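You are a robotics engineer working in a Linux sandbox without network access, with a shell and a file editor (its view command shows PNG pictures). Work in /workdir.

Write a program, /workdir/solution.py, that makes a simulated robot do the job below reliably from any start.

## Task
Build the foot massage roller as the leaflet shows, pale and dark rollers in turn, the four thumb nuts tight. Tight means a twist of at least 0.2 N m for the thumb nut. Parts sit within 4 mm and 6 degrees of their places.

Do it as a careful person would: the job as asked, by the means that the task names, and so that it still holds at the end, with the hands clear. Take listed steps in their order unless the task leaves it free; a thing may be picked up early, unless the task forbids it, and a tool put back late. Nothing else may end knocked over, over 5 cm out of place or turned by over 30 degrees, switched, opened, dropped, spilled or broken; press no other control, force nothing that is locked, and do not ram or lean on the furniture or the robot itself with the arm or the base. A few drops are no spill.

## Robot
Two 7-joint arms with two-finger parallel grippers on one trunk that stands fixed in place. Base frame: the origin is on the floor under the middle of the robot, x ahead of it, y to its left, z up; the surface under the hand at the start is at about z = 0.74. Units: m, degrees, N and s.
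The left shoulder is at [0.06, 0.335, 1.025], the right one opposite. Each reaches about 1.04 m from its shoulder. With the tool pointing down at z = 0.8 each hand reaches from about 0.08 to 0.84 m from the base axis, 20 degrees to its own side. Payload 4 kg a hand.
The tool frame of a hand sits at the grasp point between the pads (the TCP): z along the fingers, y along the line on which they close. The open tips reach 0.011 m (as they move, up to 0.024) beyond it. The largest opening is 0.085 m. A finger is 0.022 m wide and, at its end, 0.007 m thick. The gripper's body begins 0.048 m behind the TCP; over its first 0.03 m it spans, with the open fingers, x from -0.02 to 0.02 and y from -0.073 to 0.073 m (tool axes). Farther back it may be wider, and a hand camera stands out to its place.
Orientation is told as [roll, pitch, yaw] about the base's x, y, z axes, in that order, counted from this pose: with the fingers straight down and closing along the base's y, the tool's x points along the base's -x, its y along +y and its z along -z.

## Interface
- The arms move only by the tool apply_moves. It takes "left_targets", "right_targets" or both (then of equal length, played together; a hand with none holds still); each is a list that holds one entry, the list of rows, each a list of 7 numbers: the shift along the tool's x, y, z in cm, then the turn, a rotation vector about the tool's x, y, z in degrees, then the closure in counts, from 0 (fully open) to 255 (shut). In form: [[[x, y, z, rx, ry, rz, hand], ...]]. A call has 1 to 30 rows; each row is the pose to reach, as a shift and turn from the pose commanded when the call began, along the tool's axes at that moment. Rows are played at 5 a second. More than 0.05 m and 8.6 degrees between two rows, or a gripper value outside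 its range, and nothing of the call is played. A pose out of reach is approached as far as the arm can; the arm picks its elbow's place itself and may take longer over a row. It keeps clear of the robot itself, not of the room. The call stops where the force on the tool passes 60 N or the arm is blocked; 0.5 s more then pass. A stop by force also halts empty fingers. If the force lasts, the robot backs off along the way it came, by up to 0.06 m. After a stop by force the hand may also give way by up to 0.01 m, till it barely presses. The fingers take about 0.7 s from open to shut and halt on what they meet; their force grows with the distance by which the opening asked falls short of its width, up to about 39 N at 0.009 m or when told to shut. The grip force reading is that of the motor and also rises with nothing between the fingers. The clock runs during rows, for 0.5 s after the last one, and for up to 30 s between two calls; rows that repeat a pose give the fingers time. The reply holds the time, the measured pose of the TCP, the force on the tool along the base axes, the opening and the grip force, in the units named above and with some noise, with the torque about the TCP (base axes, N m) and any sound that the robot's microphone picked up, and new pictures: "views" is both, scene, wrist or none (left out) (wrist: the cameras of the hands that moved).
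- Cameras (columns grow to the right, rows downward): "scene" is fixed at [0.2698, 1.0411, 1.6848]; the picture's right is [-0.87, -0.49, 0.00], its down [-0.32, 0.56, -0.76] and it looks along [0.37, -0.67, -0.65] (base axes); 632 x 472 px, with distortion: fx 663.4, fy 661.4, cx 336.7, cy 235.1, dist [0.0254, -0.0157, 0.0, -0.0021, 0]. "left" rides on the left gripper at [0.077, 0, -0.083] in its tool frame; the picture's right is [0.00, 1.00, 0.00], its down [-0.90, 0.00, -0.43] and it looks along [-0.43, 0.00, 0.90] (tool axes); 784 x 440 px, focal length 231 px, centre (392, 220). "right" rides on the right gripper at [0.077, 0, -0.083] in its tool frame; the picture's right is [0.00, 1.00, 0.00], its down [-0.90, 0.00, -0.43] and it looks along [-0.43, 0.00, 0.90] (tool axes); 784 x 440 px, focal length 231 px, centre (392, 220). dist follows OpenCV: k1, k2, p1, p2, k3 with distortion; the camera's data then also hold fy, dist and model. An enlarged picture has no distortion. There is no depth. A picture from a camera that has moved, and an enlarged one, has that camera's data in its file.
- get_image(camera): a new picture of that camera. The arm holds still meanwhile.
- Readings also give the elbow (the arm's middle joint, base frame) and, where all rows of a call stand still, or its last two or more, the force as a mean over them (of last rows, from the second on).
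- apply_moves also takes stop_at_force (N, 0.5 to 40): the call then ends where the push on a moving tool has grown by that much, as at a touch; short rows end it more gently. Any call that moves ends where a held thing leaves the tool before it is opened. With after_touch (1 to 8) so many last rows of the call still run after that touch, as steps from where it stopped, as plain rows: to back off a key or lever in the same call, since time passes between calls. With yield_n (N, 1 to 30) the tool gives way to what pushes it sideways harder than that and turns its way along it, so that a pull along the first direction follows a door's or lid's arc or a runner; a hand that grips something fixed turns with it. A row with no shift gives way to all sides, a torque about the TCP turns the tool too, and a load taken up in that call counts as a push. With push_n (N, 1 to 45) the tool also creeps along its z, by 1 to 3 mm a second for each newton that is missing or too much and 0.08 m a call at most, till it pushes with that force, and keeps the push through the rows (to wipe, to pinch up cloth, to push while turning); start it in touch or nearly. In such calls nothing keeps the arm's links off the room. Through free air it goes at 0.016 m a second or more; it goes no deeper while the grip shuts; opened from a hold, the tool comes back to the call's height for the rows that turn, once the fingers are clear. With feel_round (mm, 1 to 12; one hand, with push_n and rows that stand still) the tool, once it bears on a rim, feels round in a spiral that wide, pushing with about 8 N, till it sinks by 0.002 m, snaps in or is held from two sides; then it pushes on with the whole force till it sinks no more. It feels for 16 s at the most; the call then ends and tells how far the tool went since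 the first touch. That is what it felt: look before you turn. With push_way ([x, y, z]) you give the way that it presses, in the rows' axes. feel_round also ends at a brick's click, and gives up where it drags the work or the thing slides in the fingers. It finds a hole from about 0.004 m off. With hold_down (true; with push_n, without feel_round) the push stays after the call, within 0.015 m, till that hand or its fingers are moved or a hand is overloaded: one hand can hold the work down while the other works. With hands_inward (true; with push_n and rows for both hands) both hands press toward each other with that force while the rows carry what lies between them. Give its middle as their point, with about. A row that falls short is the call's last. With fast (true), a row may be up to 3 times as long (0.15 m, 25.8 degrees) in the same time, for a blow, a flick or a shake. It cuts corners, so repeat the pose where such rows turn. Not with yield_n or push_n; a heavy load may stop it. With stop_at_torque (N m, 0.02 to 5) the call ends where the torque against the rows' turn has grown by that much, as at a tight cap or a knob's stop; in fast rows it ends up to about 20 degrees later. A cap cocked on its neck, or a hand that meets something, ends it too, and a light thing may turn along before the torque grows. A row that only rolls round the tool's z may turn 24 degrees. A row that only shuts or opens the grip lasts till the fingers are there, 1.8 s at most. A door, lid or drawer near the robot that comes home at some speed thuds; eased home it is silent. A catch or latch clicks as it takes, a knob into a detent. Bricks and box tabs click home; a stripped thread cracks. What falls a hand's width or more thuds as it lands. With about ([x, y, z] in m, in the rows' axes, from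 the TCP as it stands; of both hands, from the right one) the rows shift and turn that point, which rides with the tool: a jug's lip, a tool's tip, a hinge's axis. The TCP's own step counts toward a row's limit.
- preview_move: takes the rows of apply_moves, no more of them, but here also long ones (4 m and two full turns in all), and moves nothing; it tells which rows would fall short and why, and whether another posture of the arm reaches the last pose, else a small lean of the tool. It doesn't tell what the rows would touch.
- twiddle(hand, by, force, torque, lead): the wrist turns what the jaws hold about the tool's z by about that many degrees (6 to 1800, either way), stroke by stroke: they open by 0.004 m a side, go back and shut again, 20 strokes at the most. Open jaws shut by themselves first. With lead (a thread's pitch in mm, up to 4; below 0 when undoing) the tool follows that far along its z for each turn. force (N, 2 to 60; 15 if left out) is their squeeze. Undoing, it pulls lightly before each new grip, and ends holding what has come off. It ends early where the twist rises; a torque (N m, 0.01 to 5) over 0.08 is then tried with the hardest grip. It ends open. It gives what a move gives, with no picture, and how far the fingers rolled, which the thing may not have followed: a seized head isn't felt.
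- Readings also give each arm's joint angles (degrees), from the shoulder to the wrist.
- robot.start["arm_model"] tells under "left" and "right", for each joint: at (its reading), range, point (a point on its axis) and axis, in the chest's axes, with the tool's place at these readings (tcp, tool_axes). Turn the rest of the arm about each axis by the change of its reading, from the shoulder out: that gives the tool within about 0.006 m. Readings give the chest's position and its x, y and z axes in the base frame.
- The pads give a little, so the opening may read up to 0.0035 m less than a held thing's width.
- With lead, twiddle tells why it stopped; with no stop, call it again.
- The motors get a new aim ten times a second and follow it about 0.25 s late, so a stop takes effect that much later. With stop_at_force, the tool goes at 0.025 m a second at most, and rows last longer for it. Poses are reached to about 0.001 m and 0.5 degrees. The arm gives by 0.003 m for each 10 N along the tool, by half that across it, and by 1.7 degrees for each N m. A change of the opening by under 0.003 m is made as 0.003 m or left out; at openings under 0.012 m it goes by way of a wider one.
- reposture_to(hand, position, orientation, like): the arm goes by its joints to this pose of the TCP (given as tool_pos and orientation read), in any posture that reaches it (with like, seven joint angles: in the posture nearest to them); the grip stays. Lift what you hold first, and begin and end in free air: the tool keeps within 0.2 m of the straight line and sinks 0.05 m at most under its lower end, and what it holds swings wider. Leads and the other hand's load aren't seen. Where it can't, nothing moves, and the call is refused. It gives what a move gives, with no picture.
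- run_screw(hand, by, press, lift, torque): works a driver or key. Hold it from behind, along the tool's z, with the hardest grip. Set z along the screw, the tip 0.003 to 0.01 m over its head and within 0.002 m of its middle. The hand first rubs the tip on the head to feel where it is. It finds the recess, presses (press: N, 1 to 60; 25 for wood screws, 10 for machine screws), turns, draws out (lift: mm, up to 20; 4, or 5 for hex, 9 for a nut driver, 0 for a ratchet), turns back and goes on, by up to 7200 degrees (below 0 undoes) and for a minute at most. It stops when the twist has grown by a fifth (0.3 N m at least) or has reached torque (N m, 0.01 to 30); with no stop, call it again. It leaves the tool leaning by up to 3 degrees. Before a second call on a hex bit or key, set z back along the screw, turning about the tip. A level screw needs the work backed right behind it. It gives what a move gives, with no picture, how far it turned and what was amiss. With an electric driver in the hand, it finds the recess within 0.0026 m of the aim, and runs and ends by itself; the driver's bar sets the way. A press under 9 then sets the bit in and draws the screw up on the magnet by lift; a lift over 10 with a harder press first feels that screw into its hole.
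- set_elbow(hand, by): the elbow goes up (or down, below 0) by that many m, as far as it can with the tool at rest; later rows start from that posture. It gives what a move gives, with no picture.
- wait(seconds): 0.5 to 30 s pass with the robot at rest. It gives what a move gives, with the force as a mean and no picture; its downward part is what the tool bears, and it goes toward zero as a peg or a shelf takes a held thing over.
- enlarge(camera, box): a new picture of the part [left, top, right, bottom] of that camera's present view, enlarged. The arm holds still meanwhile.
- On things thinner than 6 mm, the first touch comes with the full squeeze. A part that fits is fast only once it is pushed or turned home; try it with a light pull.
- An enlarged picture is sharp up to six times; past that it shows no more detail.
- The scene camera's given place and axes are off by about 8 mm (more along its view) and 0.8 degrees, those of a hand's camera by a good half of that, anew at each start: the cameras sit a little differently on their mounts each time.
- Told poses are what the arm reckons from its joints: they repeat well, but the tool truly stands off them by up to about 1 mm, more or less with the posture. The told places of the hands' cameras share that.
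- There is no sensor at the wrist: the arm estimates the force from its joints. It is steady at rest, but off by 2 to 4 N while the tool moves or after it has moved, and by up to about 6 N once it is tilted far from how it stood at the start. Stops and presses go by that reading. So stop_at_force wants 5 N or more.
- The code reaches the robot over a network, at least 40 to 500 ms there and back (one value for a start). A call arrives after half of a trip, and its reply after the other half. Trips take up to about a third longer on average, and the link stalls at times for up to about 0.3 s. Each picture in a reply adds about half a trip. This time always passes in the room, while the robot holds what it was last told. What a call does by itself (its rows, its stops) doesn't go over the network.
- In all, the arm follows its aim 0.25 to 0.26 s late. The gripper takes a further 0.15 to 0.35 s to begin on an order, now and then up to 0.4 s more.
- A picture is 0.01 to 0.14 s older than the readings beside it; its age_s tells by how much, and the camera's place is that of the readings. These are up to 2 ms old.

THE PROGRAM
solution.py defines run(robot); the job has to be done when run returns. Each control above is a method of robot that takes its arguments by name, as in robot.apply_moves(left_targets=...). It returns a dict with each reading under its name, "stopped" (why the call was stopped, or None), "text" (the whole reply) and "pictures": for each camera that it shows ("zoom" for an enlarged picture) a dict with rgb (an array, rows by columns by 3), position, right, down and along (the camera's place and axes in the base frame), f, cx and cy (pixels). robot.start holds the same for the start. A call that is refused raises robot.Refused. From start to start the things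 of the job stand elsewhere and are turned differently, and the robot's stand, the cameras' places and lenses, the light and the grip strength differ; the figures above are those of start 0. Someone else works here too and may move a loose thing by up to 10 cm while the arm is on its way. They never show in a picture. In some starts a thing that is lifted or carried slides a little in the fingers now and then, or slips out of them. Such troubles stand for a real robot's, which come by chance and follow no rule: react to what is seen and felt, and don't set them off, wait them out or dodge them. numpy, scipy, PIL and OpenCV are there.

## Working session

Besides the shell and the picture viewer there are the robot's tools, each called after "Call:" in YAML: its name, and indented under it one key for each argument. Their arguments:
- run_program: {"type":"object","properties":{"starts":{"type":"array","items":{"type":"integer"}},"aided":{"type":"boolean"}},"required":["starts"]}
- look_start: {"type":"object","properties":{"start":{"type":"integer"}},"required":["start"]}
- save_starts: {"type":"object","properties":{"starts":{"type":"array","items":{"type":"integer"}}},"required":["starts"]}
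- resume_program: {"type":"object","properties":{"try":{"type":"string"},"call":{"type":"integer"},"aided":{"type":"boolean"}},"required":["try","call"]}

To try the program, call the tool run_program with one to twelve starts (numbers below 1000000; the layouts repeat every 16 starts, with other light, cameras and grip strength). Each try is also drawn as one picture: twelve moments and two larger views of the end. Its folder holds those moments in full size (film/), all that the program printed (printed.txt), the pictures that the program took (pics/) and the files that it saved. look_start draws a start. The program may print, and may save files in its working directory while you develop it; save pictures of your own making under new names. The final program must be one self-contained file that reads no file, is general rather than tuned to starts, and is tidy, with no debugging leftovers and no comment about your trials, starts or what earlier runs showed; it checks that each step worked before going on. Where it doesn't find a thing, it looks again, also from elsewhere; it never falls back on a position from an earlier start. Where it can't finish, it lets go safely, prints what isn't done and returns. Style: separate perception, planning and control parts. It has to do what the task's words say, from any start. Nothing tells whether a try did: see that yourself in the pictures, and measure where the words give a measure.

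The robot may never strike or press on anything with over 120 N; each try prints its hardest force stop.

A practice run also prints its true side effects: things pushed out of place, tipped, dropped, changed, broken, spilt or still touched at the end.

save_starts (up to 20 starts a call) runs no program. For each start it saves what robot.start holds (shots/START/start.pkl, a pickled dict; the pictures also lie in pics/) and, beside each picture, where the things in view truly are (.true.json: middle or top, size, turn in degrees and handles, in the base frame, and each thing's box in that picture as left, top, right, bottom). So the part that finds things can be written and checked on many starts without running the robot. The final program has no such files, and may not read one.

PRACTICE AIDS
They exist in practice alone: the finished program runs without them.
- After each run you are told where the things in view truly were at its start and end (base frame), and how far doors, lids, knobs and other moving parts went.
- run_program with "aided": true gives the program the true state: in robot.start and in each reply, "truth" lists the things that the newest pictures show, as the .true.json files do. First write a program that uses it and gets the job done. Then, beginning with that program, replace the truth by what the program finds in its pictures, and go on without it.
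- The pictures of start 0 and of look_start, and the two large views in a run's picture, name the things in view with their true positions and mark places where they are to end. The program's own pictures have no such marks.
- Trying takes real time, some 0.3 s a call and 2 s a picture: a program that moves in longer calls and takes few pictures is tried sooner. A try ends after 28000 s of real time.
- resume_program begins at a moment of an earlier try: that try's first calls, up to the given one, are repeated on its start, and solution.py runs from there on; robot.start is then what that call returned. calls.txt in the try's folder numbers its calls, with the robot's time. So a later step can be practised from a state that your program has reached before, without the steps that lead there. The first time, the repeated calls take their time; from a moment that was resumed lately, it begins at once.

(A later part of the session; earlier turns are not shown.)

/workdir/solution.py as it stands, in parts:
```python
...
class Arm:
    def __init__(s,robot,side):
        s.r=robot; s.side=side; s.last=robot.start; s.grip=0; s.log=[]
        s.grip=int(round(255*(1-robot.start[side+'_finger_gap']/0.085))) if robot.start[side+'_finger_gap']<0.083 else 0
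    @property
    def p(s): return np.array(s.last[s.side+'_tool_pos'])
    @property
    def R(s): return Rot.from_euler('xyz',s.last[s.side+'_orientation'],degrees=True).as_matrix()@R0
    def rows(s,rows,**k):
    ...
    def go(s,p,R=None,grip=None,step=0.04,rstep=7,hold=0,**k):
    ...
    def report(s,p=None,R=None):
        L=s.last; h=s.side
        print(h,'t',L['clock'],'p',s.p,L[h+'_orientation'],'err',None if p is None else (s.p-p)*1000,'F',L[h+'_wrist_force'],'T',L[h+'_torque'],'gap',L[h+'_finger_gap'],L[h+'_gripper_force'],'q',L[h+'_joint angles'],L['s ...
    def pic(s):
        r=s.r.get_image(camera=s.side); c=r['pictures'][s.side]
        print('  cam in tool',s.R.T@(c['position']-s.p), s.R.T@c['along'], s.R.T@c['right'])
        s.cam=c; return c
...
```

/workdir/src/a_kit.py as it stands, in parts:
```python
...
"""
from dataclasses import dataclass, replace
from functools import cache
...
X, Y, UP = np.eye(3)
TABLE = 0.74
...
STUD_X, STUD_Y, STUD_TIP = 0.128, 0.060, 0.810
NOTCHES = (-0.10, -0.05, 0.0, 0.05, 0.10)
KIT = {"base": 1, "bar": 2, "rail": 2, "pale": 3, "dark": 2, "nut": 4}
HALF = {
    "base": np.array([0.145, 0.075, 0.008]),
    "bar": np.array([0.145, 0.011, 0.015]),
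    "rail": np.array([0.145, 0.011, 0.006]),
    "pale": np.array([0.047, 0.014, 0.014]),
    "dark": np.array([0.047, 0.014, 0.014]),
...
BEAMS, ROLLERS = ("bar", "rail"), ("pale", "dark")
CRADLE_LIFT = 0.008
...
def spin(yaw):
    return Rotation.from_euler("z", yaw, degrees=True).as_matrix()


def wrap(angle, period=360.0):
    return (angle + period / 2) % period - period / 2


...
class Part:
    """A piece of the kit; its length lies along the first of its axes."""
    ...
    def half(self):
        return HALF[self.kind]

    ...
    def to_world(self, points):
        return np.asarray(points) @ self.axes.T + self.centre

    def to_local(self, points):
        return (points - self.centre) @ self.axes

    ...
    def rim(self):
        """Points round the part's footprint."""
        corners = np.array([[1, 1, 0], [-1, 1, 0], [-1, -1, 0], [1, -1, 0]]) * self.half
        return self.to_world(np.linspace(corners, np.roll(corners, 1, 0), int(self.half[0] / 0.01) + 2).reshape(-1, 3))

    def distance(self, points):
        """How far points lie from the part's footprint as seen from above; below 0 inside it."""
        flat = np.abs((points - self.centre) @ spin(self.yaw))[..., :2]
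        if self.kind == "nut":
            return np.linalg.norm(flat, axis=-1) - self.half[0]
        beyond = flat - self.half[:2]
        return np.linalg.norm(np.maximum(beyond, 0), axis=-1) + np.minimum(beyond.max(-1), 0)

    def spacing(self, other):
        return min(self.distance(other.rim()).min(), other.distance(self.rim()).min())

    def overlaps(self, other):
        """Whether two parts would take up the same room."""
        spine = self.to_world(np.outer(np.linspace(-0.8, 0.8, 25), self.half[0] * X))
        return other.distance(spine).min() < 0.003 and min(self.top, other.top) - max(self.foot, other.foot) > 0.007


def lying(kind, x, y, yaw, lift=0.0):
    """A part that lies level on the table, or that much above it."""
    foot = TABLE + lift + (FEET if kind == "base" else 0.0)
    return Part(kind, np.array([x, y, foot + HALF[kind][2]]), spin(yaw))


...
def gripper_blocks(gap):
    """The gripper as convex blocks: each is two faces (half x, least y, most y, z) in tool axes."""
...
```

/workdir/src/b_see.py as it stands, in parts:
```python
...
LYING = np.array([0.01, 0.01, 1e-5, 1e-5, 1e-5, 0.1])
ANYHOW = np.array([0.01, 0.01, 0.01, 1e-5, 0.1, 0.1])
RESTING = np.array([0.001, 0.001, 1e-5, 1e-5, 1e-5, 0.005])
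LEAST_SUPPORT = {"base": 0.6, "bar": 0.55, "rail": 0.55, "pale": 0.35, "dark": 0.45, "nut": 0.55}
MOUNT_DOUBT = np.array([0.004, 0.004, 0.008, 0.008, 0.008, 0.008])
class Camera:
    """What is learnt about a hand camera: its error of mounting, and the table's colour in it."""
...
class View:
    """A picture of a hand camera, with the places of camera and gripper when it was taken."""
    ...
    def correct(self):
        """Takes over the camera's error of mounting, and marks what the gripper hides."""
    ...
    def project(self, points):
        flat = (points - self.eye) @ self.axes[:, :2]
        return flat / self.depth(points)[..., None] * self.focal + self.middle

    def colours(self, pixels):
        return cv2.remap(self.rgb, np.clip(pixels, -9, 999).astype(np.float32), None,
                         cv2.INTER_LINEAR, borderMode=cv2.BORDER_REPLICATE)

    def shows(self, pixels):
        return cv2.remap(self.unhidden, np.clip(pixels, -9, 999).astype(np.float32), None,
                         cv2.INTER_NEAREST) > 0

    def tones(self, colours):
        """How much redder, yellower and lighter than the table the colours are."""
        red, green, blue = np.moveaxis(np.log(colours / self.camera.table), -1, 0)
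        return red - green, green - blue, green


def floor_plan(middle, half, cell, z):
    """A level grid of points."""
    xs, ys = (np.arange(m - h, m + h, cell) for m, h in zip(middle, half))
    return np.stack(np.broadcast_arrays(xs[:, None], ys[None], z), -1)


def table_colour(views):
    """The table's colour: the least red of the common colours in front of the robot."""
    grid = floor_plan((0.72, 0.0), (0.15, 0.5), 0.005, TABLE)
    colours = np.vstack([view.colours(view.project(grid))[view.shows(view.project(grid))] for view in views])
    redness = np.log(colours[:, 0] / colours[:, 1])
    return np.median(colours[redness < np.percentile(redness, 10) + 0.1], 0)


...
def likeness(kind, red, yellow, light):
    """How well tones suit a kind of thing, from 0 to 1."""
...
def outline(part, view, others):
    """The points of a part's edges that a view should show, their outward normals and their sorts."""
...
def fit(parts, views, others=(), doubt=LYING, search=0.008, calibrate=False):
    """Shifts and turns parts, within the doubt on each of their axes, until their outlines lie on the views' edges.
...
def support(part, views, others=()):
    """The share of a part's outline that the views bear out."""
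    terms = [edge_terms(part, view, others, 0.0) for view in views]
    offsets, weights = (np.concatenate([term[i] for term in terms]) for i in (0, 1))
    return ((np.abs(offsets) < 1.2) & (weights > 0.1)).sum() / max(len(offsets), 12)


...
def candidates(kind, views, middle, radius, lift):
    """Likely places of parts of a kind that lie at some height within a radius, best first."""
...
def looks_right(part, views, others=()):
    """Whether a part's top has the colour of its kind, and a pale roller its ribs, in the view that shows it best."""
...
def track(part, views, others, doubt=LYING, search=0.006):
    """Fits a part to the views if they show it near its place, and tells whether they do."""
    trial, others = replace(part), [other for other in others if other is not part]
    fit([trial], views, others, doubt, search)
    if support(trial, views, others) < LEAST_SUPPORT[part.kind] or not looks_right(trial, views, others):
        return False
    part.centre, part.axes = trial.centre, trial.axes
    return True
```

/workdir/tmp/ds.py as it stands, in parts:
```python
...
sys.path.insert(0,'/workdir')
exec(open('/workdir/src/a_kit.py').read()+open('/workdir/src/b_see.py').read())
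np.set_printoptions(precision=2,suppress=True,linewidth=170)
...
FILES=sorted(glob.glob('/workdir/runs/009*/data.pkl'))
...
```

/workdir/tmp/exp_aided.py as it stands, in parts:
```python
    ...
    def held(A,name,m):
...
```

```bash
cd /workdir && cat > src/c_plan.py <<'E'


# --------------------------------------------------------------------------------------
# Planning
# --------------------------------------------------------------------------------------

LEFT, RIGHT = 1, -1
SHOULDER = np.array([0.06, 0.335, 1.025])
WRIST_TO_TCP, WRIST_REACH = 0.3095, 0.722
CAMERA_PLACE = np.array([0.077, 0.0, -0.083])
FINGERS_DOWN = np.diag([-1.0, 1.0, -1.0])
TRAVEL = 0.865
LOOK_DOWN = 25.0
LEAST_YAW, MOST_YAW = 40.0, 240.0
SQUARE = -90.0


class Setback(Exception):
    """A step did not go as planned; place tells where to look."""

    def __init__(self, what, place=None):
        super().__init__(what)
        self.place = place


@dataclass(frozen=True, eq=False)
class Pose:
    """A pose of a TCP. The fingers lean by the pitch towards 'ahead', the side that bears the camera."""

    point: np.ndarray
    yaw: float
    pitch: float

    @property
    def axes(self):
        return Rotation.from_euler("yz", [self.pitch, self.yaw], degrees=True).as_matrix() @ FINGERS_DOWN

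    def shifted(self, by):
        return replace(self, point=self.point + by)

    def at_height(self, z):
        return self.shifted((z - self.point[2]) * UP)

    def towards(self, other, share):
        return Pose(*(a + share * (b - a) for a, b in (
            (self.point, other.point), (self.yaw, other.yaw), (self.pitch, other.pitch))))

    def within_reach(self, side):
        wrists = [pose.point - WRIST_TO_TCP * self.axes[:, 2] for pose in (self, self.at_height(TRAVEL))]
        return np.linalg.norm(wrists - SHOULDER * [1, side, 1], axis=1).max() < WRIST_REACH


def ahead(yaw):
    return -spin(yaw)[:, 0]


def pose_of(point, axes, near_yaw):
    yaw = near_yaw + wrap(np.degrees(np.arctan2(-axes[0, 1], axes[1, 1])) - near_yaw)
    return Pose(point, yaw, np.degrees(np.arctan2(axes[:, 2] @ ahead(yaw), -axes[2, 2])))


def home_pose(side):
    return Pose(np.array([0.48, 0.45 * side, 1.0]), 140.0 * side, 10.0)


def viewpoint(x, y, height, yaw, pitch=LOOK_DOWN):
    """The pose that puts a hand's camera so high over a point of the table."""
    pose = Pose(np.array([x, y, TABLE + height]), yaw, pitch)
    return pose.shifted(-pose.axes @ CAMERA_PLACE)


def survey_poses(side, sweep):
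    """A row of views over one half of the table; each sweep looks from elsewhere."""
    x, height, first = ((0.70, 0.32, 0.47), (0.61, 0.28, 0.54), (0.77, 0.30, 0.42))[sweep]
    return [viewpoint(x, side * y, height, 180 * side) for y in np.linspace(first, 0.04, 4)]


def calibration_poses(side, base):
    """Views of the base with the hand turned and leant in many ways."""
    x, y, _ = base.centre
    poses = [viewpoint(x + dx, y + side * dy, height, side * yaw, pitch) for yaw, pitch, dx, dy, height in (
        (180, 25, -0.10, 0.06, 0.24), (135, 25, -0.12, 0.10, 0.24), (90, 25, -0.08, 0.12, 0.24),
        (100, 0, -0.12, 0.20, 0.22), (50, 0, -0.19, 0.16, 0.22), (5, 0, -0.22, 0.10, 0.22))]
    return [pose for pose in poses if pose.within_reach(side)]


@dataclass(frozen=True)
class Grip:
    """How a kind of part is held: the hand's pitch, the fingers' height over its foot, the TCP's offset along it."""

    pitch: float
    rise: float
    offset: float
    width: float


GRIPS = {
    "bar": Grip(LOOK_DOWN, 0.006, 0.0, 0.022),
    "rail": Grip(LOOK_DOWN, 0.002, 0.022, 0.022),
    "pale": Grip(LOOK_DOWN, 0.007, -0.005, 0.028),
    "dark": Grip(LOOK_DOWN, 0.007, -0.005, 0.028),
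    "nut": Grip(0.0, 0.003, 0.0, 0.0255),
}


@dataclass(frozen=True)
class Grasp:
    """One way to take a part."""

    side: int
    yaw: float
    pitch: float
    shift: float = 0.0
    spare: float = 0.014

    def opening(self, kind):
        return GRIPS[kind].width + self.spare

    def pose(self, part):
        grip = GRIPS[part.kind]
        along = grip.offset + self.shift - 0.0003 * (self.pitch - grip.pitch)
        if part.kind == "nut":
            yaw, spot = self.yaw, part.centre + along * ahead(self.yaw)
        else:
            yaw = self.yaw + wrap(part.yaw - self.yaw, 180)
            spot = part.to_world(along * np.sign(part.axes[:, 0] @ ahead(yaw)) * X)
        lean = np.radians(self.pitch)
        height = grip.rise - part.half[2] + 0.024 * np.cos(lean) + 0.011 * np.sin(lean)
        return Pose(spot + height * UP, yaw, self.pitch)


@dataclass(frozen=True)
class Seat:
    """A place on the base for one part, with the hand that fills it and that hand's yaw when the base is square."""

    name: str
    kind: str
    x: float
    y: float
    z: float
    side: int
    yaw: float

    def hand_yaw(self, base):
        return self.side * self.yaw + base.yaw - SQUARE

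    def part_on(self, base):
        x, y, _ = base.to_world([self.x, self.y, 0.0])
        return Part(self.kind, np.array([x, y, self.z]), spin(self.hand_yaw(base) + 180))

    def hand_pose(self, base):
        return Grasp(self.side, self.hand_yaw(base), GRIPS[self.kind].pitch).pose(self.part_on(base))


ROWS = (("far", STUD_Y), ("near", -STUD_Y))
SEATS = (
    *(Seat(f"{row} bar", "bar", 0.0, y, 0.773, LEFT, 90) for row, y in ROWS),
    *(Seat(f"pale roller in notch {i + 1}", "pale", NOTCHES[i], 0.0, 0.782, RIGHT, 180) for i in (0, 2, 4)),
    *(Seat(f"dark roller in notch {i + 1}", "dark", NOTCHES[i], 0.0, 0.782, RIGHT, 180) for i in (1, 3)),
    *(Seat(f"{row} rail", "rail", 0.0, y, 0.794, LEFT, 90) for row, y in ROWS),
    *(Seat(f"{row} {end} nut", "nut", -side * STUD_X, y, 0.807, side, 90)
      for end, side in (("left", LEFT), ("right", RIGHT)) for row, y in ROWS),
)


def stud_on(base, x, y):
    x, y, _ = base.to_world([x, y, 0.0])
    return Part("stud", np.array([x, y, STUD_TIP - HALF["stud"][2]]), base.axes)


def studs_on(base):
    return [stud_on(base, x, y) for x, y in product((-STUD_X, STUD_X), (-STUD_Y, STUD_Y))]


def seats_within_reach(base):
    return abs(base.yaw - SQUARE) < 12 and all(seat.hand_pose(base).within_reach(seat.side) for seat in SEATS)


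def drawing_pose(base, side):
    """The pose in which a hand pinches the near stud on its side."""
    x, y, _ = base.to_world([-side * STUD_X, -STUD_Y, 0.0])
    return Pose(np.array([x, y, STUD_TIP - 0.010]), 180 * side + base.yaw - SQUARE, LOOK_DOWN)


def base_path(base, goal, count=8):
    return [lying("base", *place) for place in np.linspace(
        (*base.centre[:2], base.yaw), (*goal.centre[:2], goal.yaw), count)]


def clearance(pose, opening, obstacles):
    """How far the gripper stays from the obstacles when it comes straight down to a pose."""
    shares = np.linspace(0, 1, 5)[:, None, None]
    faces = [block[:4] + shares * (block[4:] - block[:4]) for block in gripper_blocks(opening)]
    cloud = np.vstack([(face + np.roll(face, step, 1)) / 2 for face in faces for step in (0, 1, 2)]).reshape(-1, 3)
    cloud = cloud @ pose.axes.T + pose.point
    return min(np.maximum(thing.distance(cloud), cloud[:, 2] - thing.top).min() for thing in obstacles)


def grasp_for(part, side, obstacles, for_seating):
    """The best way for a hand to take a part, or None. A part that is only to be moved may be taken anyhow."""
    grip = GRIPS[part.kind]
    if part.kind == "nut":
        yaws = np.arange(45.0, 226.0, 15.0)
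    else:
        yaws = [yaw for yaw in side * part.yaw % 180 + np.array([0, 180]) if LEAST_YAW <= yaw <= MOST_YAW]
    pitches = (grip.pitch,) if for_seating else (grip.pitch, LOOK_DOWN, 40.0)
    shifts = (0.0, -0.025, 0.025, -0.075, 0.075, -0.11) if part.kind in BEAMS and not for_seating else (0.0,)
    obstacles = [thing for thing in obstacles if thing is not part]
    best, best_merit = None, -np.inf
    for yaw, pitch, shift, spare in product(yaws, pitches, shifts, (0.014, 0.008)):
        grasp = Grasp(side, side * yaw, pitch, shift, spare)
        pose = grasp.pose(part)
        if not pose.within_reach(side):
            continue
        room = clearance(pose, grasp.opening(part.kind), obstacles)
        merit = min(room, 0.008) + 0.6 * spare - 0.03 * abs(shift) - 1e-4 * pitch - 1e-5 * abs(yaw - 120)
        if room > 0.001 and merit > best_merit:
            best, best_merit = grasp, merit
    return best


class Scene:
    """What is known of the table: the base, the seats filled, the loose parts and the open ground."""

    MIDDLE, EXTENT, CELL = np.array([0.72, 0.03]), np.array([0.26, 0.62]), 0.005

    def __init__(self):
        self.base, self.filled, self.loose, self.cradles, self.room = None, [], [], [], None

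    def built(self):
        return [self.base] + [seat.part_on(self.base) for seat in self.filled] if self.base else []

    def things(self):
        return self.built() + self.loose + self.cradles

    def obstacles(self):
        return self.things() + studs_on(self.base)

    def missing(self):
        """The kinds of which not all parts are accounted for."""
        kinds = [thing.kind for thing in self.things()]
        return [kind for kind, count in KIT.items() if kinds.count(kind) < count]

    def take_stock(self, views, middle, radius):
        """Adds the missing parts that the views show within a radius."""
        for kind in self.missing():
            for part in discover(kind, views, middle, radius, self.things):
                if kind == "base":
                    self.base = lying(kind, *part.centre[:2], SQUARE + wrap(part.yaw - SQUARE, 180))
                else:
                    self.loose.append(part)
                if kind not in self.missing():
                    break

    def map_ground(self, views):
        """Notes the rest under the rollers, and how far each place lies from the table's edges and strange things."""
        if not self.cradles:
            self.cradles = [lying("cradle", *part.centre[:2], part.yaw) for part in self.loose
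                            if part.kind in ROLLERS and part.foot > TABLE + CRADLE_LIFT / 2]
        grid = floor_plan(self.MIDDLE, self.EXTENT, self.CELL, TABLE)
        ground = bare_table(views, grid)
        for thing in self.things():
            ground |= thing.distance(grid) < 0.015
        ground = cv2.morphologyEx(ground.astype(np.uint8), cv2.MORPH_CLOSE, np.ones((5, 5)))
        self.room = self.CELL * cv2.distanceTransform(np.pad(ground, 1), cv2.DIST_L2, 5)[1:-1, 1:-1]

    def ground_under(self, part):
        cells = np.rint((part.rim()[:, :2] - self.MIDDLE + self.EXTENT) / self.CELL).astype(int)
        return self.room[tuple(np.clip(cells, 0, np.array(self.room.shape) - 1).T)].min()

    def base_goal(self):
        """The nearest place for the base with all seats in reach and with room on the way there."""
        fixed = [thing for thing in self.loose + self.cradles if thing.kind != "nut"]

        def cost(goal):
            way = min(step.spacing(thing) for step in base_path(self.base, goal, 4)[1:] for thing in fixed) if fixed else 1
            there = min([goal.spacing(thing) for thing in fixed] + [self.ground_under(goal)])
            return (np.linalg.norm(goal.centre - self.base.centre)
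                    + 20 * max(0.008 - way, 0) + 3 * max(0.03 - there, 0))

        goals = [lying("base", x, y, SQUARE) for x, y in product((0.63, 0.645, 0.66), np.arange(-0.08, 0.1, 0.01))]
        return min((goal for goal in goals if seats_within_reach(replace(goal, centre=goal.centre + 0.004 * X))), key=cost)

    def nut_in_the_way(self, goal):
        """The nearest nut that the base would meet on its way, or that could not be taken from beside it."""
        nuts = [part for part in self.loose if part.kind == "nut"
                and (goal.spacing(part) < 0.015 or min(step.spacing(part) for step in base_path(self.base, goal)[1:]) < 0.008)]
        return min(nuts, key=lambda nut: nut.centre[0], default=None)

    def free_spot(self, part, sides, kept_free=()):
        """The nearest place on the table where a part can lie and be taken again by these hands, or None."""
        others = [thing for thing in self.obstacles() if thing is not part] + list(kept_free)
        grid = floor_plan(self.MIDDLE, self.EXTENT, 0.01, TABLE).reshape(-1, 3)
        grid = grid[np.min([thing.distance(grid) for thing in others], 0) > part.half[1] + 0.02]
        for x, y, _ in grid[np.argsort(np.linalg.norm(grid - part.centre, axis=1))]:
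            spot = lying(part.kind, x, y, 0.0)
            if (self.ground_under(spot) > 0.018 and min(spot.spacing(thing) for thing in others) > 0.02
                    and all(grasp_for(spot, side, others, True) for side in sides)):
                return spot
        return None

    def carrying_lift(self, load, goal):
        """How high a part's foot has to be to pass over all that lies on its way to a goal."""
        way = np.linspace(load.centre, goal.centre, 30)
        tops = [thing.top for thing in self.obstacles() if thing.distance(way).min() < load.half[0] + 0.016]
        return max(tops + [TABLE, goal.foot]) + (0.012 if load.kind == "nut" else 0.020)
E
cat >> src/b_see.py <<'E'


def discover(kind, views, middle, radius, known):
    """Yields the parts of a kind within a radius that are not among the things known so far."""
    levels = (CRADLE_LIFT, 0.0) if kind in ROLLERS else (0.0,)
    for lift in levels[:1] + (() if kind == "base" else (0.018, 0.038, 0.058)):
        for part in candidates(kind, views, middle, radius, lift):
            nearest = sorted(views, key=lambda view: np.linalg.norm(view.eye - part.centre))[:4]
            if any(part.overlaps(thing) for thing in known()):
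                continue
            if not track(part, nearest, known(), LYING if kind == "base" else ANYHOW, 0.010):
                continue
            level = min((lying(kind, *part.centre[:2], part.yaw, lift) for lift in levels),
                        key=lambda lain: abs(lain.centre[2] - part.centre[2]))
            if abs(level.foot - part.foot) + abs(level.top - part.top) < 0.010 and track(level, nearest, known()):
                part = level
            if not any(part.overlaps(thing) for thing in known()):
                yield part


def bare_table(views, grid):
    """Which cells of a grid some view shows as bare table."""
    pixels = [view.project(grid) for view in views]
    return np.any([view.shows(at) & (likeness("table", *view.tones(view.colours(at))) > 0.5)
                   & (view.tones(view.colours(at))[0] < 0.1) for view, at in zip(views, pixels)], 0)
E
cat > src/d_control.py <<'E'


# --------------------------------------------------------------------------------------
# Control
# --------------------------------------------------------------------------------------

READY_JOINTS = [-9, 30, -17, 80, 8, 71, 85]
OPENINGS = ((0.0, 0.0089, 0.0184, 0.0312, 0.0451, 0.0583, 0.0725, 0.0852), (255, 230, 200, 160, 120, 80, 40, 0))
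WIDE, SHUT = 0.085, 0.0
ROW_SHIFT, ROW_TURN, MOST_ROWS = 0.04, 7.0, 24


class Arm:
    """One arm with its gripper, its camera and the part that it holds."""

    def __init__(self, robot, side):
        self.robot, self.side, self.name = robot, side, "left" if side == LEFT else "right"
        self.camera, self.held, self.opening = Camera(), None, WIDE
        self.read(robot.start)
        self.camera_place = (robot.start["pictures"][self.name]["position"] - self.pose.point) @ self.axes

    def read(self, reply):
        """Takes over a reply's readings. The last joint tells how far round the hand is wound."""
        point, angles, joints, self.gap = (
            reply[f"{self.name}_{name}"] for name in ("tool_pos", "orientation", "joint angles", "finger_gap"))
        self.axes = Rotation.from_euler("xyz", angles, degrees=True).as_matrix() @ FINGERS_DOWN
        self.pose = pose_of(np.array(point), self.axes, self.side * (160 - joints[6]))
        self.reply, self.stopped = reply, reply.get("stopped")

    def rows(self, poses):
        """Rows for poses, told from the present one."""
        closure = int(round(np.interp(self.opening, *OPENINGS)))
        return [[[*map(float, 100 * (pose.point - self.pose.point) @ self.axes),
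                  *map(float, Rotation.from_matrix(self.axes.T @ pose.axes).as_rotvec(degrees=True)), closure]
                 for pose in poses]]

    def play(self, poses, look=False, **options):
        """Runs through poses in one call."""
        self.read(self.robot.apply_moves(
            **{f"{self.name}_targets": self.rows(poses)}, views="wrist" if look else "none", **options))
        if self.held and self.gap < GRIPS[self.held.kind].width - 0.004:
            kind, self.held = self.held.kind, None
            raise Setback(f"the {kind} part slipped out", self.pose.point)
        if self.stopped and not options:
            raise Setback(f"the {self.name} arm stopped: {self.stopped}", self.pose.point)

    def way_to(self, pose, shift=ROW_SHIFT):
        turn = np.hypot(pose.yaw - self.pose.yaw, pose.pitch - self.pose.pitch)
        count = int(max(np.linalg.norm(pose.point - self.pose.point) / shift, turn / ROW_TURN)) + 1
        return [self.pose.towards(pose, (index + 1) / count) for index in range(count)]

    def move(self, pose, look=False, shift=ROW_SHIFT):
        """Goes straight to a pose through free air."""
        while len(way := self.way_to(pose, shift)) > MOST_ROWS:
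            self.play(way[:MOST_ROWS])
        self.play(way + way[-1:] * look, look)

    def travel(self, pose, look=False):
        """Goes to a pose at or above the height of travel, rising first."""
        if self.pose.point[2] < TRAVEL - 0.003:
            self.move(self.pose.at_height(TRAVEL))
        self.move(pose, look)

    def look_from(self, pose):
        self.travel(pose, look=True)
        return self.view()

    def descend(self, pose, force, look=False):
        """Goes slowly to a pose, and tells whether it met something before."""
        self.play(self.way_to(pose, 0.004)[-30:], look, stop_at_force=force)
        return bool(self.stopped)

    def settle(self, pose, look=False):
        """Takes out what is left between the hand and a pose close by."""
        for _ in range(3):
            if np.linalg.norm((pose.point - self.pose.point)[:2]) < 0.00035 and abs(pose.yaw - self.pose.yaw) < 0.15:
                break
            self.play([self.pose.towards(pose, 0.7)])
        if look:
            self.play([self.pose], look)

    def work_in(self, pose, force, radius, sway):
        """Presses straight down while it circles round a pose and sways about the upright."""
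        turns = np.linspace(0, 1, 27)
        circles = [replace(pose.shifted(radius * min(0.4 + share, 1) * spin(1080 * share)[:, 0]),
                           yaw=pose.yaw + sway * np.sin(4 * np.pi * share)) for share in turns]
        self.play(circles + [pose] * 3, True, push_n=force, push_way=[*map(float, -UP @ self.axes)])

    def set_fingers(self, opening, look=False):
        self.opening = opening
        self.play([self.pose] * 3, look)

    def let_go(self, spare):
        width, self.held = GRIPS[self.held.kind].width, None
        self.set_fingers(width + spare)

    def twiddle(self, **options):
        self.held = None
        self.read(self.robot.twiddle(hand=self.name, **options))
        self.opening = max(self.gap, 0.036)

    def get_ready(self):
        """Brings the arm into the posture that all moves start from."""
        home = home_pose(self.side)
        try:
            self.read(self.robot.reposture_to(hand=self.name, position=[0.5, 0.38 * self.side, home.point[2]],
                                              orientation=[0, 0, 90 * self.side], like=READY_JOINTS))
        except self.robot.Refused:
            pass
        self.travel(home)

    def go_home(self):
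        home = home_pose(self.side)
        if np.linalg.norm(home.point - self.pose.point) > 0.02:
            self.travel(home)

    def view(self):
        """The picture that came with the last move."""
        gripper = [block @ self.axes.T + self.pose.point for block in gripper_blocks(self.gap)]
        return View(self.camera, self.reply["pictures"][self.name], self.pose.point + self.axes @ self.camera_place, gripper)

    @property
    def load(self):
        """The held part as it lies in the room."""
        return Part(self.held.kind, self.pose.point + self.axes @ self.held.centre, self.axes @ self.held.axes)

    @load.setter
    def load(self, part):
        self.held = Part(part.kind, (part.centre - self.pose.point) @ self.axes, self.axes.T @ part.axes)

    def pose_to_put(self, target, yaw, lift=0.0):
        """The pose with about that yaw in which the held part lies on a target, or so high above it."""
        if target.kind == "nut":
            pose = Pose(target.centre, yaw, round(self.pose.pitch / 5) * 5)
        else:
            yaw += wrap(target.yaw - yaw, 180)
            pose = pose_of(target.centre, spin(yaw + 180) @ self.held.axes.T, yaw)
        return pose.shifted(lift * UP - pose.axes @ self.held.centre)


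def move_together(arms, ways, **options):
    """Plays a list of poses with each arm, side by side."""
    targets = {f"{arm.name}_targets": arm.rows(way) for arm, way in zip(arms, ways)}
    reply = arms[0].robot.apply_moves(**targets, views="none", **options)
    for arm in arms:
        arm.read(reply)
    if reply["stopped"]:
        raise Setback(f"the arms stopped: {reply['stopped']}")
E
cat > src/e_job.py <<'E'


# --------------------------------------------------------------------------------------
# The job
# --------------------------------------------------------------------------------------

IN_HAND = np.array([0.002, 0.0005, 0.005, 1e-5, 0.05, 0.005])
ATTEMPTS = 7
NUT_TORQUE, NUT_PITCH, NUT_SINK = 0.45, 1.0, 0.0033
BENEATH = {"pale": ("bar",), "rail": ROLLERS, "nut": ("rail",)}


class Job:
    """Fills the base's seats in the leaflet's order, checking each and mending what goes wrong."""

    def __init__(self, robot):
        self.robot, self.scene = robot, Scene()
        self.arms = {side: Arm(robot, side) for side in (LEFT, RIGHT)}

    def arm(self, side):
        """The arm of that side, with the other one out of its way."""
        self.arms[-side].go_home()
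        return self.arms[side]

    def still_to_do(self):
        return [seat for seat in SEATS if seat not in self.scene.filled]

    # Finding the parts

    def sweep(self, number):
        views = []
        for side in self.arms:
            arm = self.arm(side)
            arm.opening = WIDE
            seen = [arm.look_from(pose) for pose in survey_poses(side, number)]
            if arm.camera.table is None:
                arm.camera.table = table_colour(seen)
            views += seen
        return views

    def calibrate(self, views):
        """Finds the base, and from views of it the error of both cameras."""
        scene = self.scene
        for guess in candidates("base", views, scene.MIDDLE, scene.EXTENT, 0.0)[:1]:
            for side in (RIGHT, LEFT):
                arm = self.arm(side)
                own = [view for view in views if view.camera is arm.camera]
                own += [arm.look_from(pose) for pose in calibration_poses(side, guess)]
                fit([guess], own, search=0.016, calibrate=True)
                arm.camera.margin = 0.002
                fit([guess], own, search=0.004, calibrate=True)
                if support(guess, own) < LEAST_SUPPORT["base"]:
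                    arm.camera.error = np.zeros(6)
                    return False
            return True
        return False

    def survey(self, calibrated=True):
        """Finds all parts anew, sweeping the table from up to three lines of sight."""
        scene, all_views = self.scene, []
        scene.base, scene.loose = None, []
        for number in range(3):
            views = self.sweep(number)
            calibrated = calibrated or self.calibrate(views)
            if calibrated:
                all_views += views
                scene.take_stock(views, scene.MIDDLE, scene.EXTENT)
                if not scene.missing():
                    break
        if scene.base:
            scene.map_ground(all_views)

    def look_around(self, place):
        """Checks the parts near a place, and looks for the missing ones there."""
        scene = self.scene
        arm = self.arm(LEFT if place[1] > 0 else RIGHT)
        arm.opening = WIDE
        views = [arm.look_from(viewpoint(np.clip(place[0] + dx, 0.56, 0.78), place[1] + dy * arm.side, 0.29, 180 * arm.side))
                 for dx, dy in ((0.0, -0.09), (-0.07, 0.0), (0.03, 0.0), (0.0, 0.09))]
        for part in [part for part in scene.loose if part.distance(place) < 0.12]:
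            if not track(part, views, scene.things()):
                scene.loose.remove(part)
        if scene.base.distance(place) < 0.12 and not track(scene.base, views, scene.things(), search=0.010):
            scene.base = None
        scene.take_stock(views, place[:2], np.array([0.2, 0.2]))

    def recover(self, setback):
        """Empties the hands and brings what is known of the table up to date."""
        for arm in self.arms.values():
            self.empty_hand(arm)
        if setback.place is not None and self.scene.base:
            self.look_around(setback.place)
        if setback.place is None or self.scene.missing():
            self.survey()

    def empty_hand(self, arm):
        if arm.held:
            arm.move(arm.pose.at_height(max(arm.pose.point[2], TRAVEL)))
            self.put_down(arm, self.scene.free_spot(arm.load, [arm.side]))
        elif arm.opening == SHUT:
            arm.set_fingers(arm.gap + 0.010)
        if arm.pose.point[2] < TRAVEL - 0.003:
            arm.move(arm.pose.at_height(TRAVEL))

    # Taking and moving loose parts

    def confirm(self, arm, part, search=0.006):
        """Makes sure from the arm's last picture that a part lies where it was, and refines its place."""
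        if not track(part, [arm.view()], self.scene.things(), search=search):
            raise Setback(f"the {part.kind} part is not where it was", part.centre)

    def pick(self, part, grasp):
        """Comes down on a part in stages, looking at each, and grips it."""
        arm = self.arm(grasp.side)
        arm.opening = grasp.opening(part.kind)
        arm.travel(grasp.pose(part).at_height(max(TRAVEL, part.top + 0.05)), look=True)
        self.confirm(arm, part)
        arm.move(grasp.pose(part).shifted((2 * part.half[2] + 0.006) * UP), look=True, shift=0.02)
        self.confirm(arm, part)
        if arm.descend(grasp.pose(part), 12, look=True):
            raise Setback(f"the fingers met something at the {part.kind} part", part.centre)
        self.confirm(arm, part, 0.003)
        arm.settle(grasp.pose(part))
        arm.set_fingers(SHUT, look=True)
        if abs(arm.gap - GRIPS[part.kind].width) > 0.003:
            raise Setback(f"the fingers did not shut on the {part.kind} part", part.centre)
        forward = ahead(arm.pose.yaw)
        if part.kind == "nut":
            part.axes = spin(arm.pose.yaw + 180)
        elif part.axes[:, 0] @ forward < 0:
            part.axes = part.axes @ spin(180)
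        track(part, [arm.view()], self.scene.things(), search=0.002)
        self.scene.loose.remove(part)
        arm.load = part

    def check_load(self, arm):
        """Sees from the arm's last picture how the held part has slid."""
        load = arm.load
        if not track(load, [arm.view()], (), IN_HAND, 0.005):
            raise Setback(f"the {load.kind} part lies badly in the fingers", arm.pose.point)
        arm.load = load

    def carry(self, arm, target, yaw, foot):
        """Lifts the held part, and brings it over a target with its foot at some height."""
        foot = max(foot, self.scene.carrying_lift(arm.load, target))
        arm.move(arm.pose.shifted(max(foot - arm.load.foot, 0) * UP), shift=0.02)
        arm.move(arm.pose_to_put(target, yaw, foot - target.foot), look=True)

    def put_down(self, arm, spot):
        if spot is None:
            raise Setback("there is no free place on the table")
        yaw = arm.pose.yaw if spot.kind == "nut" else 180 * arm.side
        others = self.scene.obstacles()
        if spot.kind == "nut" and (grasp := grasp_for(spot, arm.side, others, arm.pose.pitch < 10)):
            yaw = grasp.yaw
        self.carry(arm, spot, yaw, TABLE)
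        with suppress(Setback):
            self.check_load(arm)
        arm.descend(arm.pose_to_put(spot, yaw, -0.001), 7)
        arm.let_go(0.010)
        self.scene.loose.append(spot)

    def relocate(self, part, sides, kept_free=()):
        """Moves a part to a free place where these hands can take it."""
        scene = self.scene
        spot = scene.free_spot(part, sides, kept_free)
        nearer = LEFT if part.centre[1] > 0 else RIGHT
        for for_seating, side in product((True, False), (nearer, -nearer)):
            grasp = grasp_for(part, side, scene.obstacles(), for_seating)
            if grasp and spot and replace(grasp, yaw=180 * side).pose(spot).within_reach(side):
                self.pick(part, grasp)
                return self.put_down(self.arms[side], spot)
        raise Setback(f"the {part.kind} part cannot be taken where it lies")

    def fetch(self, seat):
        """Takes a part for a seat: the nearest that lies well, else one that is moved first."""
        scene = self.scene
        goal = seat.part_on(scene.base).centre
        parts = sorted((part for part in scene.loose if part.kind == seat.kind),
                       key=lambda part: np.linalg.norm(part.centre - goal) - 10 * (part.foot > TABLE + 0.012))
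        if not parts:
            raise Setback(f"no {seat.kind} part is to be found")
        for part in parts:
            level = part.tilt < 4 or part.kind != "nut"
            if level and (grasp := grasp_for(part, seat.side, scene.obstacles(), True)):
                return self.pick(part, grasp)
        self.relocate(parts[0], [seat.side])
        return self.fetch(seat)

    # Bringing the base within reach

    def draw_base(self, goal):
        """Pinches the two near studs and slides the base to a goal."""
        base, arms = self.scene.base, list(self.arms.values())
        for height in (TRAVEL, STUD_TIP + 0.032):
            for arm in arms:
                arm.opening = 0.04
                arm.move(drawing_pose(base, arm.side).at_height(height), look=True)
                self.confirm(arm, base)
        for arm in arms:
            if arm.descend(drawing_pose(base, arm.side), 12):
                raise Setback("the fingers met something at a stud", base.centre)
        for arm in arms:
            arm.opening = SHUT
        move_together(arms, [[arm.pose] * 5 for arm in arms])
        if not all(0.003 < arm.gap < 0.009 for arm in arms):
            raise Setback("the fingers did not shut on the studs", base.centre)
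        path = base_path(base, goal, 20)
        move_together(arms, [[drawing_pose(step, arm.side) for step in path] for arm in arms])
        self.scene.base = goal
        for arm in arms:
            arm.opening = 0.03
        move_together(arms, [[arm.pose] * 3 + arm.way_to(arm.pose.at_height(TRAVEL), 0.025)[-1:] * 0 for arm in arms])
        for arm in arms:
            self.confirm_from(arm, arm.pose.at_height(TRAVEL + 0.02), goal)

    def confirm_from(self, arm, pose, part):
        arm.move(pose, look=True)
        self.confirm(arm, part)

    def bring_base_near(self):
        scene = self.scene
        if seats_within_reach(scene.base):
            return
        goal = scene.base_goal()
        while nut := scene.nut_in_the_way(goal):
            self.relocate(nut, [LEFT if nut.centre[1] > goal.centre[1] else RIGHT], base_path(scene.base, goal))
        for arm in self.arms.values():
            arm.travel(arm.pose.at_height(max(arm.pose.point[2], TRAVEL)))
            arm.go_home()
        self.draw_base(goal)

    # Filling the seats

    def sits(self, seat, views):
        """The part that the views show in a seat, if it sits well there; else None."""
        wanted = seat.part_on(self.scene.base)
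        others = [thing for thing in self.scene.things() if np.linalg.norm(thing.centre - wanted.centre) > 0.001]
        part = replace(wanted)
        if not track(part, views, others, SEATED, 0.004):
            return None
        good = np.linalg.norm(part.centre - wanted.centre) < 0.0035 and abs(part.top - wanted.top) < 0.004
        return part if good else None

    def inspect(self, arm, seat):
        """Two views over a seat with the empty hand, from which the base's place is refined."""
        base = self.scene.base
        pose = seat.hand_pose(base).at_height(TRAVEL + 0.01)
        if seat.kind in BEAMS:
            shifts = [base.axes @ [-0.03, np.sign(seat.y) * 0.02, 0.0], base.axes @ [0.0, np.sign(seat.y) * 0.02, -0.01]]
        elif seat.kind in ROLLERS:
            shifts = [base.axes @ [0.0, -0.11, 0.02], base.axes @ [0.0, 0.0, 0.0]]
        else:
            shifts = [base.axes @ [np.sign(seat.x) * 0.09, -0.03, 0.0], base.axes @ [0.0, 0.0, -0.01]]
        arm.opening = 0.06
        views = [arm.look_from(pose.shifted(shift)) for shift in shifts]
        if not track(base, views, self.scene.things()):
            raise Setback("the base is not where it was", base.centre)
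        return views

    def aim(self, arm, seat):
        """Where a seat's part has to go. Checks first what it is to rest on."""
        scene = self.scene
        views = self.inspect(arm, seat)
        target = seat.part_on(scene.base)
        if seat.kind in ROLLERS:
            bars = [self.sits(bar, views) for bar in SEATS if bar.kind == "bar"]
            if all(bars):
                middle = (bars[0].centre + bars[1].centre) / 2
                target.centre = target.centre + (middle - scene.base.centre) * [1, 1, 0]
        return target

    def base_stays(self, arm):
        """Makes sure from the arm's last picture that the base has not moved since it was aimed at."""
        base = replace(self.scene.base)
        others = self.scene.things()[1:] + [arm.load]
        view = arm.view()
        if len(outline(base, view, others)[0]) > 30 and not (
                track(base, [view], others, RESTING, 0.003) and np.linalg.norm(base.centre - self.scene.base.centre) < 0.002):
            raise Setback("the base has moved", base.centre)

    def set_beam(self, arm, target, yaw):
        """Threads a bar or rail onto two studs and takes it down to its seat."""
        self.carry(arm, target, yaw, STUD_TIP + 0.02)
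        self.base_stays(arm)
        self.check_load(arm)
        over = STUD_TIP + 0.005 - target.foot
        arm.move(arm.pose_to_put(target, yaw, over), look=True, shift=0.01)
        self.check_load(arm)
        arm.settle(arm.pose_to_put(target, yaw, over))
        arm.descend(arm.pose_to_put(target, yaw, -0.003), 9, look=True)
        for radius in (0.001, 0.0015, 0.002):
            self.check_load(arm)
            if arm.load.top < target.top + 0.002:
                return
            arm.work_in(replace(arm.pose_to_put(target, yaw).at_height(arm.pose.point[2]), pitch=arm.pose.pitch), 6, radius, 0.5)
        self.check_load(arm)
        if arm.load.top > target.top + 0.003:
            raise Setback(f"the {target.kind} does not go down on the studs", target.centre)

    def set_roller(self, arm, target, yaw):
        """Lowers a roller between the bars until its axle lies in the notches."""
        self.carry(arm, target, yaw, STUD_TIP + 0.01)
        self.base_stays(arm)
        self.check_load(arm)
        arm.move(arm.pose_to_put(target, yaw, 0.026), shift=0.01)
        arm.settle(arm.pose_to_put(target, yaw, 0.026))
        arm.descend(arm.pose_to_put(target, yaw, -0.003), 7)
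        for radius in (0.002, 0.003):
            if arm.load.centre[2] < target.centre[2] + 0.008:
                return
            arm.work_in(arm.pose, 5, radius, 0.0)
        if arm.load.centre[2] > target.centre[2] + 0.012:
            raise Setback("the roller does not go down into its notches", target.centre)

    def set_nut(self, arm, seat, target, yaw):
        """Puts a nut on its stud's tip, so that it sinks onto the thread."""
        scene = self.scene
        self.carry(arm, target, yaw, STUD_TIP + 0.025)
        self.base_stays(arm)
        self.check_load(arm)
        if arm.load.tilt > 4 or arm.held.centre[2] > 0.0235 or np.hypot(*arm.held.centre[:2]) > 0.0015:
            raise Setback("the nut has slid in the fingers", target.centre)
        stud, view = stud_on(scene.base, seat.x, seat.y), arm.view()
        fit([stud], [view], [arm.load], RESTING, 0.003)
        if support(stud, [view], [arm.load]) > 0.5:
            target.centre[:2] = stud.centre[:2]
        on_tip = STUD_TIP - target.foot
        arm.move(arm.pose_to_put(target, yaw, on_tip + 0.004), shift=0.01)
        arm.settle(arm.pose_to_put(target, yaw, on_tip + 0.004))
        arm.descend(arm.pose_to_put(target, yaw, on_tip - NUT_SINK - 0.003), 6, look=True)
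        self.check_load(arm)
        if arm.load.foot > STUD_TIP - 0.002:
            arm.play([arm.pose] * 2, True, push_n=6, feel_round=3)
            self.check_load(arm)
        if arm.load.foot > STUD_TIP - 0.002:
            raise Setback("the nut does not find its stud", target.centre)

    def tighten(self, arm, target):
        """Runs a started nut down until the twist has risen to the torque asked."""
        pose = Grasp(arm.side, 0.0, 0.0).pose(target).shifted(0.002 * UP)
        for turns in (2, 3, 3, 2):
            arm.twiddle(by=360 * turns, force=15, torque=NUT_TORQUE, lead=NUT_PITCH)
            if "torque" in (arm.stopped or ""):
                return
            if arm.stopped:
                break
            arm.move(replace(arm.pose.at_height(pose.point[2]), pitch=0.0))
        raise Setback(f"the nut did not come tight: {arm.stopped}", target.centre)

    def fill(self, seat):
        scene = self.scene
        arm = self.arm(seat.side)
        target = self.aim(arm, seat)
        self.fetch(seat)
        yaw = seat.hand_yaw(scene.base)
        if seat.kind == "nut":
            self.set_nut(arm, seat, target, yaw)
            self.tighten(arm, target)
        elif seat.kind in ROLLERS:
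            self.set_roller(arm, target, yaw)
            arm.let_go(0.010)
        else:
            self.set_beam(arm, target, yaw)
            arm.let_go(0.008)
        if not self.sits(seat, self.inspect(arm, seat)):
            raise Setback(f"the {seat.name} does not sit in its place", target.centre)
        scene.filled.append(seat)

    def build(self):
        for arm in self.arms.values():
            arm.get_ready()
        self.survey(calibrated=False)
        setback, failures = None, 0
        while self.still_to_do() and failures < ATTEMPTS:
            try:
                if setback:
                    self.recover(setback)
                if not self.scene.base:
                    raise Setback("the base is not to be found")
                self.bring_base_near()
                self.fill(self.still_to_do()[0])
                setback, failures = None, 0
            except Setback as trouble:
                setback, failures = trouble, failures + 1
                print(f"{self.still_to_do()[0].name}: {trouble}")

    def retire(self):
        for arm in self.arms.values():
            for step in (self.empty_hand, Arm.go_home):
                with suppress(Setback, self.robot.Refused):
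                    step(arm)


def run(robot):
    job = Job(robot)
    try:
        job.build()
    except (Setback, robot.Refused) as trouble:
        print(f"Stopped: {trouble}")
    job.retire()
    left_over = [seat.name for seat in job.still_to_do()]
    print(f"Not done: {', '.join(left_over)}." if left_over else "The foot massage roller is built.")
E
python3 - <<'E'
s=open('/workdir/src/a_kit.py').read()
s=s.replace("from dataclasses import","from contextlib import suppress\nfrom dataclasses import")
open('/workdir/src/a_kit.py','w').write(s)
s=open('/workdir/src/b_see.py').read()
s=s.replace("LEAST_SUPPORT =","SEATED = np.array([0.003, 0.003, 0.003, 1e-5, 0.03, 0.03])\nLEAST_SUPPORT =")
s=s.replace("or not looks_right(trial, views, others):","or not (\n            part.kind == \"base\" or looks_right(trial, views, others)):")
open('/workdir/src/b_see.py','w').write(s)
E
cat > src/z_dev.py <<'E'


# ---- development logging (not part of the final program)
import pickle, time, traceback, sys
np.set_printoptions(precision=1, suppress=True, linewidth=170)
NAME={'roller base':'base','notched bar':'bar','top rail':'rail','ribbed roller':'pale','studded roller':'dark','thumb nut':'nut'}
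LOG=[]; REC=[]; NOW={'clock':0,'truth':[], 'n':0}
def dlog(*a):
    LOG.append(f"#{NOW['n']} t{NOW['clock']:.0f} "+' '.join(str(x) for x in a))
def pack(r):
    r=dict(r); r['pictures']={k:{**p,'rgb':cv2.imencode('.png',p['rgb'])[1]} for k,p in (r.get('pictures') or {}).items()}; return r
class Spy:
    def __init__(s,robot): s.r=robot; s.start=robot.start; s.Refused=robot.Refused; s.live=not hasattr(robot,'replay'); REC.append(('start',{},pack(robot.start)))
    def __getattr__(s,name):
        def call(**k):
            try: r=getattr(s.r,name)(**k)
            except s.Refused as e: REC.append((name,k,str(e))); dlog('REFUSED',name,e); raise
            NOW['n']+=1; NOW['clock']=r.get('clock',NOW['clock'])
            if r.get('pictures') and 'truth' in r: NOW['truth']=r['truth']
            if s.live: REC.append((name,k,pack(r)))
            o={a:b for a,b in k.items() if 'targets' not in a and a not in('views','push_way')}
            if (o and name!='reposture_to') or r.get('stopped'):
                h='left' if ('left_targets' in k or k.get('hand')=='left') else 'right'
                extra=[l for l in r['text'].split('\n') if any(w in l for w in('rolled','strokes','sound','felt','since the first'))]
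                dlog('   ',name[:7],o,'z',r[h+'_tool_pos'][2],'F',r[h+'_wrist_force'],'gap',r[h+'_finger_gap'],(r.get('stopped') or '')[:60],*extra)
            return r
        return call
def true_of(p):
    T=[t for t in NOW['truth'] if NAME.get(t['name'])==p.kind]
    if not T: return ''
    t=min(T,key=lambda t:np.linalg.norm(t['centre']-p.centre)); d=(p.centre-t['centre'])*1000
    if p.kind=='base': d[2]=0
    return f"err{d} dyaw {0 if p.kind=='nut' else wrap(p.yaw-t['yaw']+(90 if p.kind in ROLLERS else 0),180):.1f} truetilt {t['tilt']}"
_track=track
def track(part,views,others,doubt=LYING,search=0.006):
    was=replace(part); ok=_track(part,views,others,doubt,search); who=sys._getframe(1).f_code.co_name
    if who=='confirm': who=sys._getframe(2).f_code.co_name
    oth=[o for o in others if o is not part]; q=part
    if not ok: q=replace(part); fit([q],views,oth,doubt,search)
    if ok or who!='discover': dlog(' ',who,part.kind,'ok' if ok else 'FAIL',(q.centre*1000),f'tilt {q.tilt:.1f} sup {support(q,views,oth):.2f} moved',was.to_local(q.centre)*1000,true_of(q))
    return ok
def _wrap(cls,name,after=None):
    f=getattr(cls,name)
    def g(self,*a,**k):
        if not after: dlog(name,*[getattr(x,'name',None) or (f'{x.kind}{x.centre*1000} {x.yaw:.0f}' if isinstance(x,Part) else x if isinstance(x,(Grasp,Setback)) else '') for x in a])
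        r=f(self,*a,**k)
        if after: dlog('  ',name,after(self,r,*a))
        return r
    setattr(cls,name,g)
for n in ('fill','pick','put_down','recover','draw_base','survey'): _wrap(Job,n)
_wrap(Arm,'settle',lambda s,r,p,*a:f'{(s.pose.point-p.point)*1000} {s.pose.yaw-p.yaw:.2f}')
_wrap(Job,'set_nut',lambda s,r,arm,seat,t,y:f'stud-base {(t.centre-seat.part_on(s.scene.base).centre)*1000} held {arm.held.centre*1000} foot {arm.load.foot:.4f}')
_run=run
def run(robot):
    t=time.process_time()
    try: _run(Spy(robot))
    except BaseException: traceback.print_exc(file=sys.stdout)
    print(f"clock {NOW['clock']:.0f} calls {NOW['n']} cpu {time.process_time()-t:.0f}")
    if not hasattr(robot,'replay'):
        open('log.txt','w').write('\n'.join(LOG)+'\n'); pickle.dump(REC,open('rec.pkl','wb'))
E
cat > build.sh <<'E'
#!/bin/bash
cd /workdir; cat src/a_kit.py src/b_see.py src/c_plan.py src/d_control.py src/e_job.py > solution.py
[ "$1" = dev ] && cat src/z_dev.py >> solution.py
python3 -c "import ast;ast.parse(open('solution.py').read())"; python3 -m pyflakes solution.py 2>/dev/null; wc -l solution.py
E
chmod +x build.sh; ./build.sh dev
cat > tmp/t5.py <<'E'
exec(open('/workdir/tmp/ds.py').read()); exec(open('/workdir/src/c_plan.py').read())
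cal=pickle.load(open('tmp/cal.pkl','rb')); ims=[]
for f in FILES:
    V,T=load(f); views=V['left'][:4]+V['right'][:4]; print(f[14:27],end=' ')
    for s in V:
        cam=V[s][0].camera; cam.error=cal[f,s][0].copy(); cam.margin=.002
        for v in V[s]: v.correct()
    t=time.time(); S=Scene(); S.take_stock(views,S.MIDDLE,S.EXTENT); S.map_ground(views); t1=time.time()
    g=S.base_goal(); print(S.missing(),len(S.cradles),'zerr',max(abs(p.centre[2]-[q for q in T if q.kind==p.kind][0].centre[2]) for p in S.loose),'goal',g.centre[:2]*1000,f'{t1-t:.0f}s {time.time()-t1:.1f}s',end=' ')
    while n:=S.nut_in_the_way(g):
        sd=LEFT if n.centre[1]>g.centre[1] else RIGHT
        sp=S.free_spot(n,[sd],base_path(S.base,g)); print(n.centre[:2]*1000,'>',sp.centre[:2]*1000,grasp_for(n,sd,S.obstacles(),True).yaw,end=' '); S.loose.remove(n); S.loose.append(sp)
    print(f'{time.time()-t1:.1f}s')
    im=cv2.cvtColor(cv2.resize(np.clip(S.room*5000,0,200).astype(np.uint8),None,fx=3,fy=3),cv2.COLOR_GRAY2BGR)
    for p in S.things()+[g]: 
        for u in p.rim(): cv2.circle(im,tuple(((u[:2]-S.MIDDLE+S.EXTENT)/S.CELL*3)[::-1].astype(int)),1,(0,0,255) if p is g else (255,0,0),-1)
    ims.append(im[::-1,::-1])
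cv2.imwrite('tmp/o.png',np.vstack([np.hstack(ims[i:i+2]) for i in (0,2,4)]))
E
python3 tmp/t5.py
```

```text
1436 solution.py
009_start101/ [] 5 zerr 2.3438504390682624e-06 goal [645.  70.] 19s 0.3s [562.85  77.79] > [540. 240.] 120.0 [608.17  19.05] > [ 610. -110.] -120.0 [625.85 203.54] > [590. 350.] 120.0 [643.09 134.51] > [540. 350.] 120.0 0.8s
009_start102/ [] 5 zerr 2.2218446552590976e-06 goal [660.  30.] 18s 0.4s [586.25 125.44] > [550. 130.] 120.0 [591.32  -2.41] > [550.   0.] -120.0 [645.76 141.57] > [550.  80.] 120.0 [664.73  12.82] > [550. -50.] -120.0 1.0s
009_start103/ [] 5 zerr 4.5863805588908235e-06 goal [660.  30.] 21s 0.3s [566.38  57.02] > [550.  60.] 120.0 [606.55 133.74] > [550. 130.] 120.0 [620.39  84.49] > [550.  10.] 120.0 [630.54 -65.48] > [550. -70.] -120.0 0.9s
009_start107/ [] 5 zerr 3.1002647119526827e-06 goal [645.  70.] 18s 0.3s [578.32 164.04] > [540. 240.] 120.0 [580.45   3.06] > [ 540. -100.] -120.0 [608.47  88.84] > [ 590. -110.] 120.0 Traceback (most recent call last):
  File "/workdir/tmp/t5.py", line 12, in <module>
    sp=S.free_spot(n,[sd],base_path(S.base,g)); print(n.centre[:2]*1000,'>',sp.centre[:2]*1000,grasp_for(n,sd,S.obstacles(),True).yaw,end=' '); S.loose.remove(n); S.loose.append(sp)
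                                                                                               ^^^^^^^^^^^^^^^^^^^^^^^^^^^^^^^^^^^^^^
AttributeError: 'NoneType' object has no attribute 'yaw'
```

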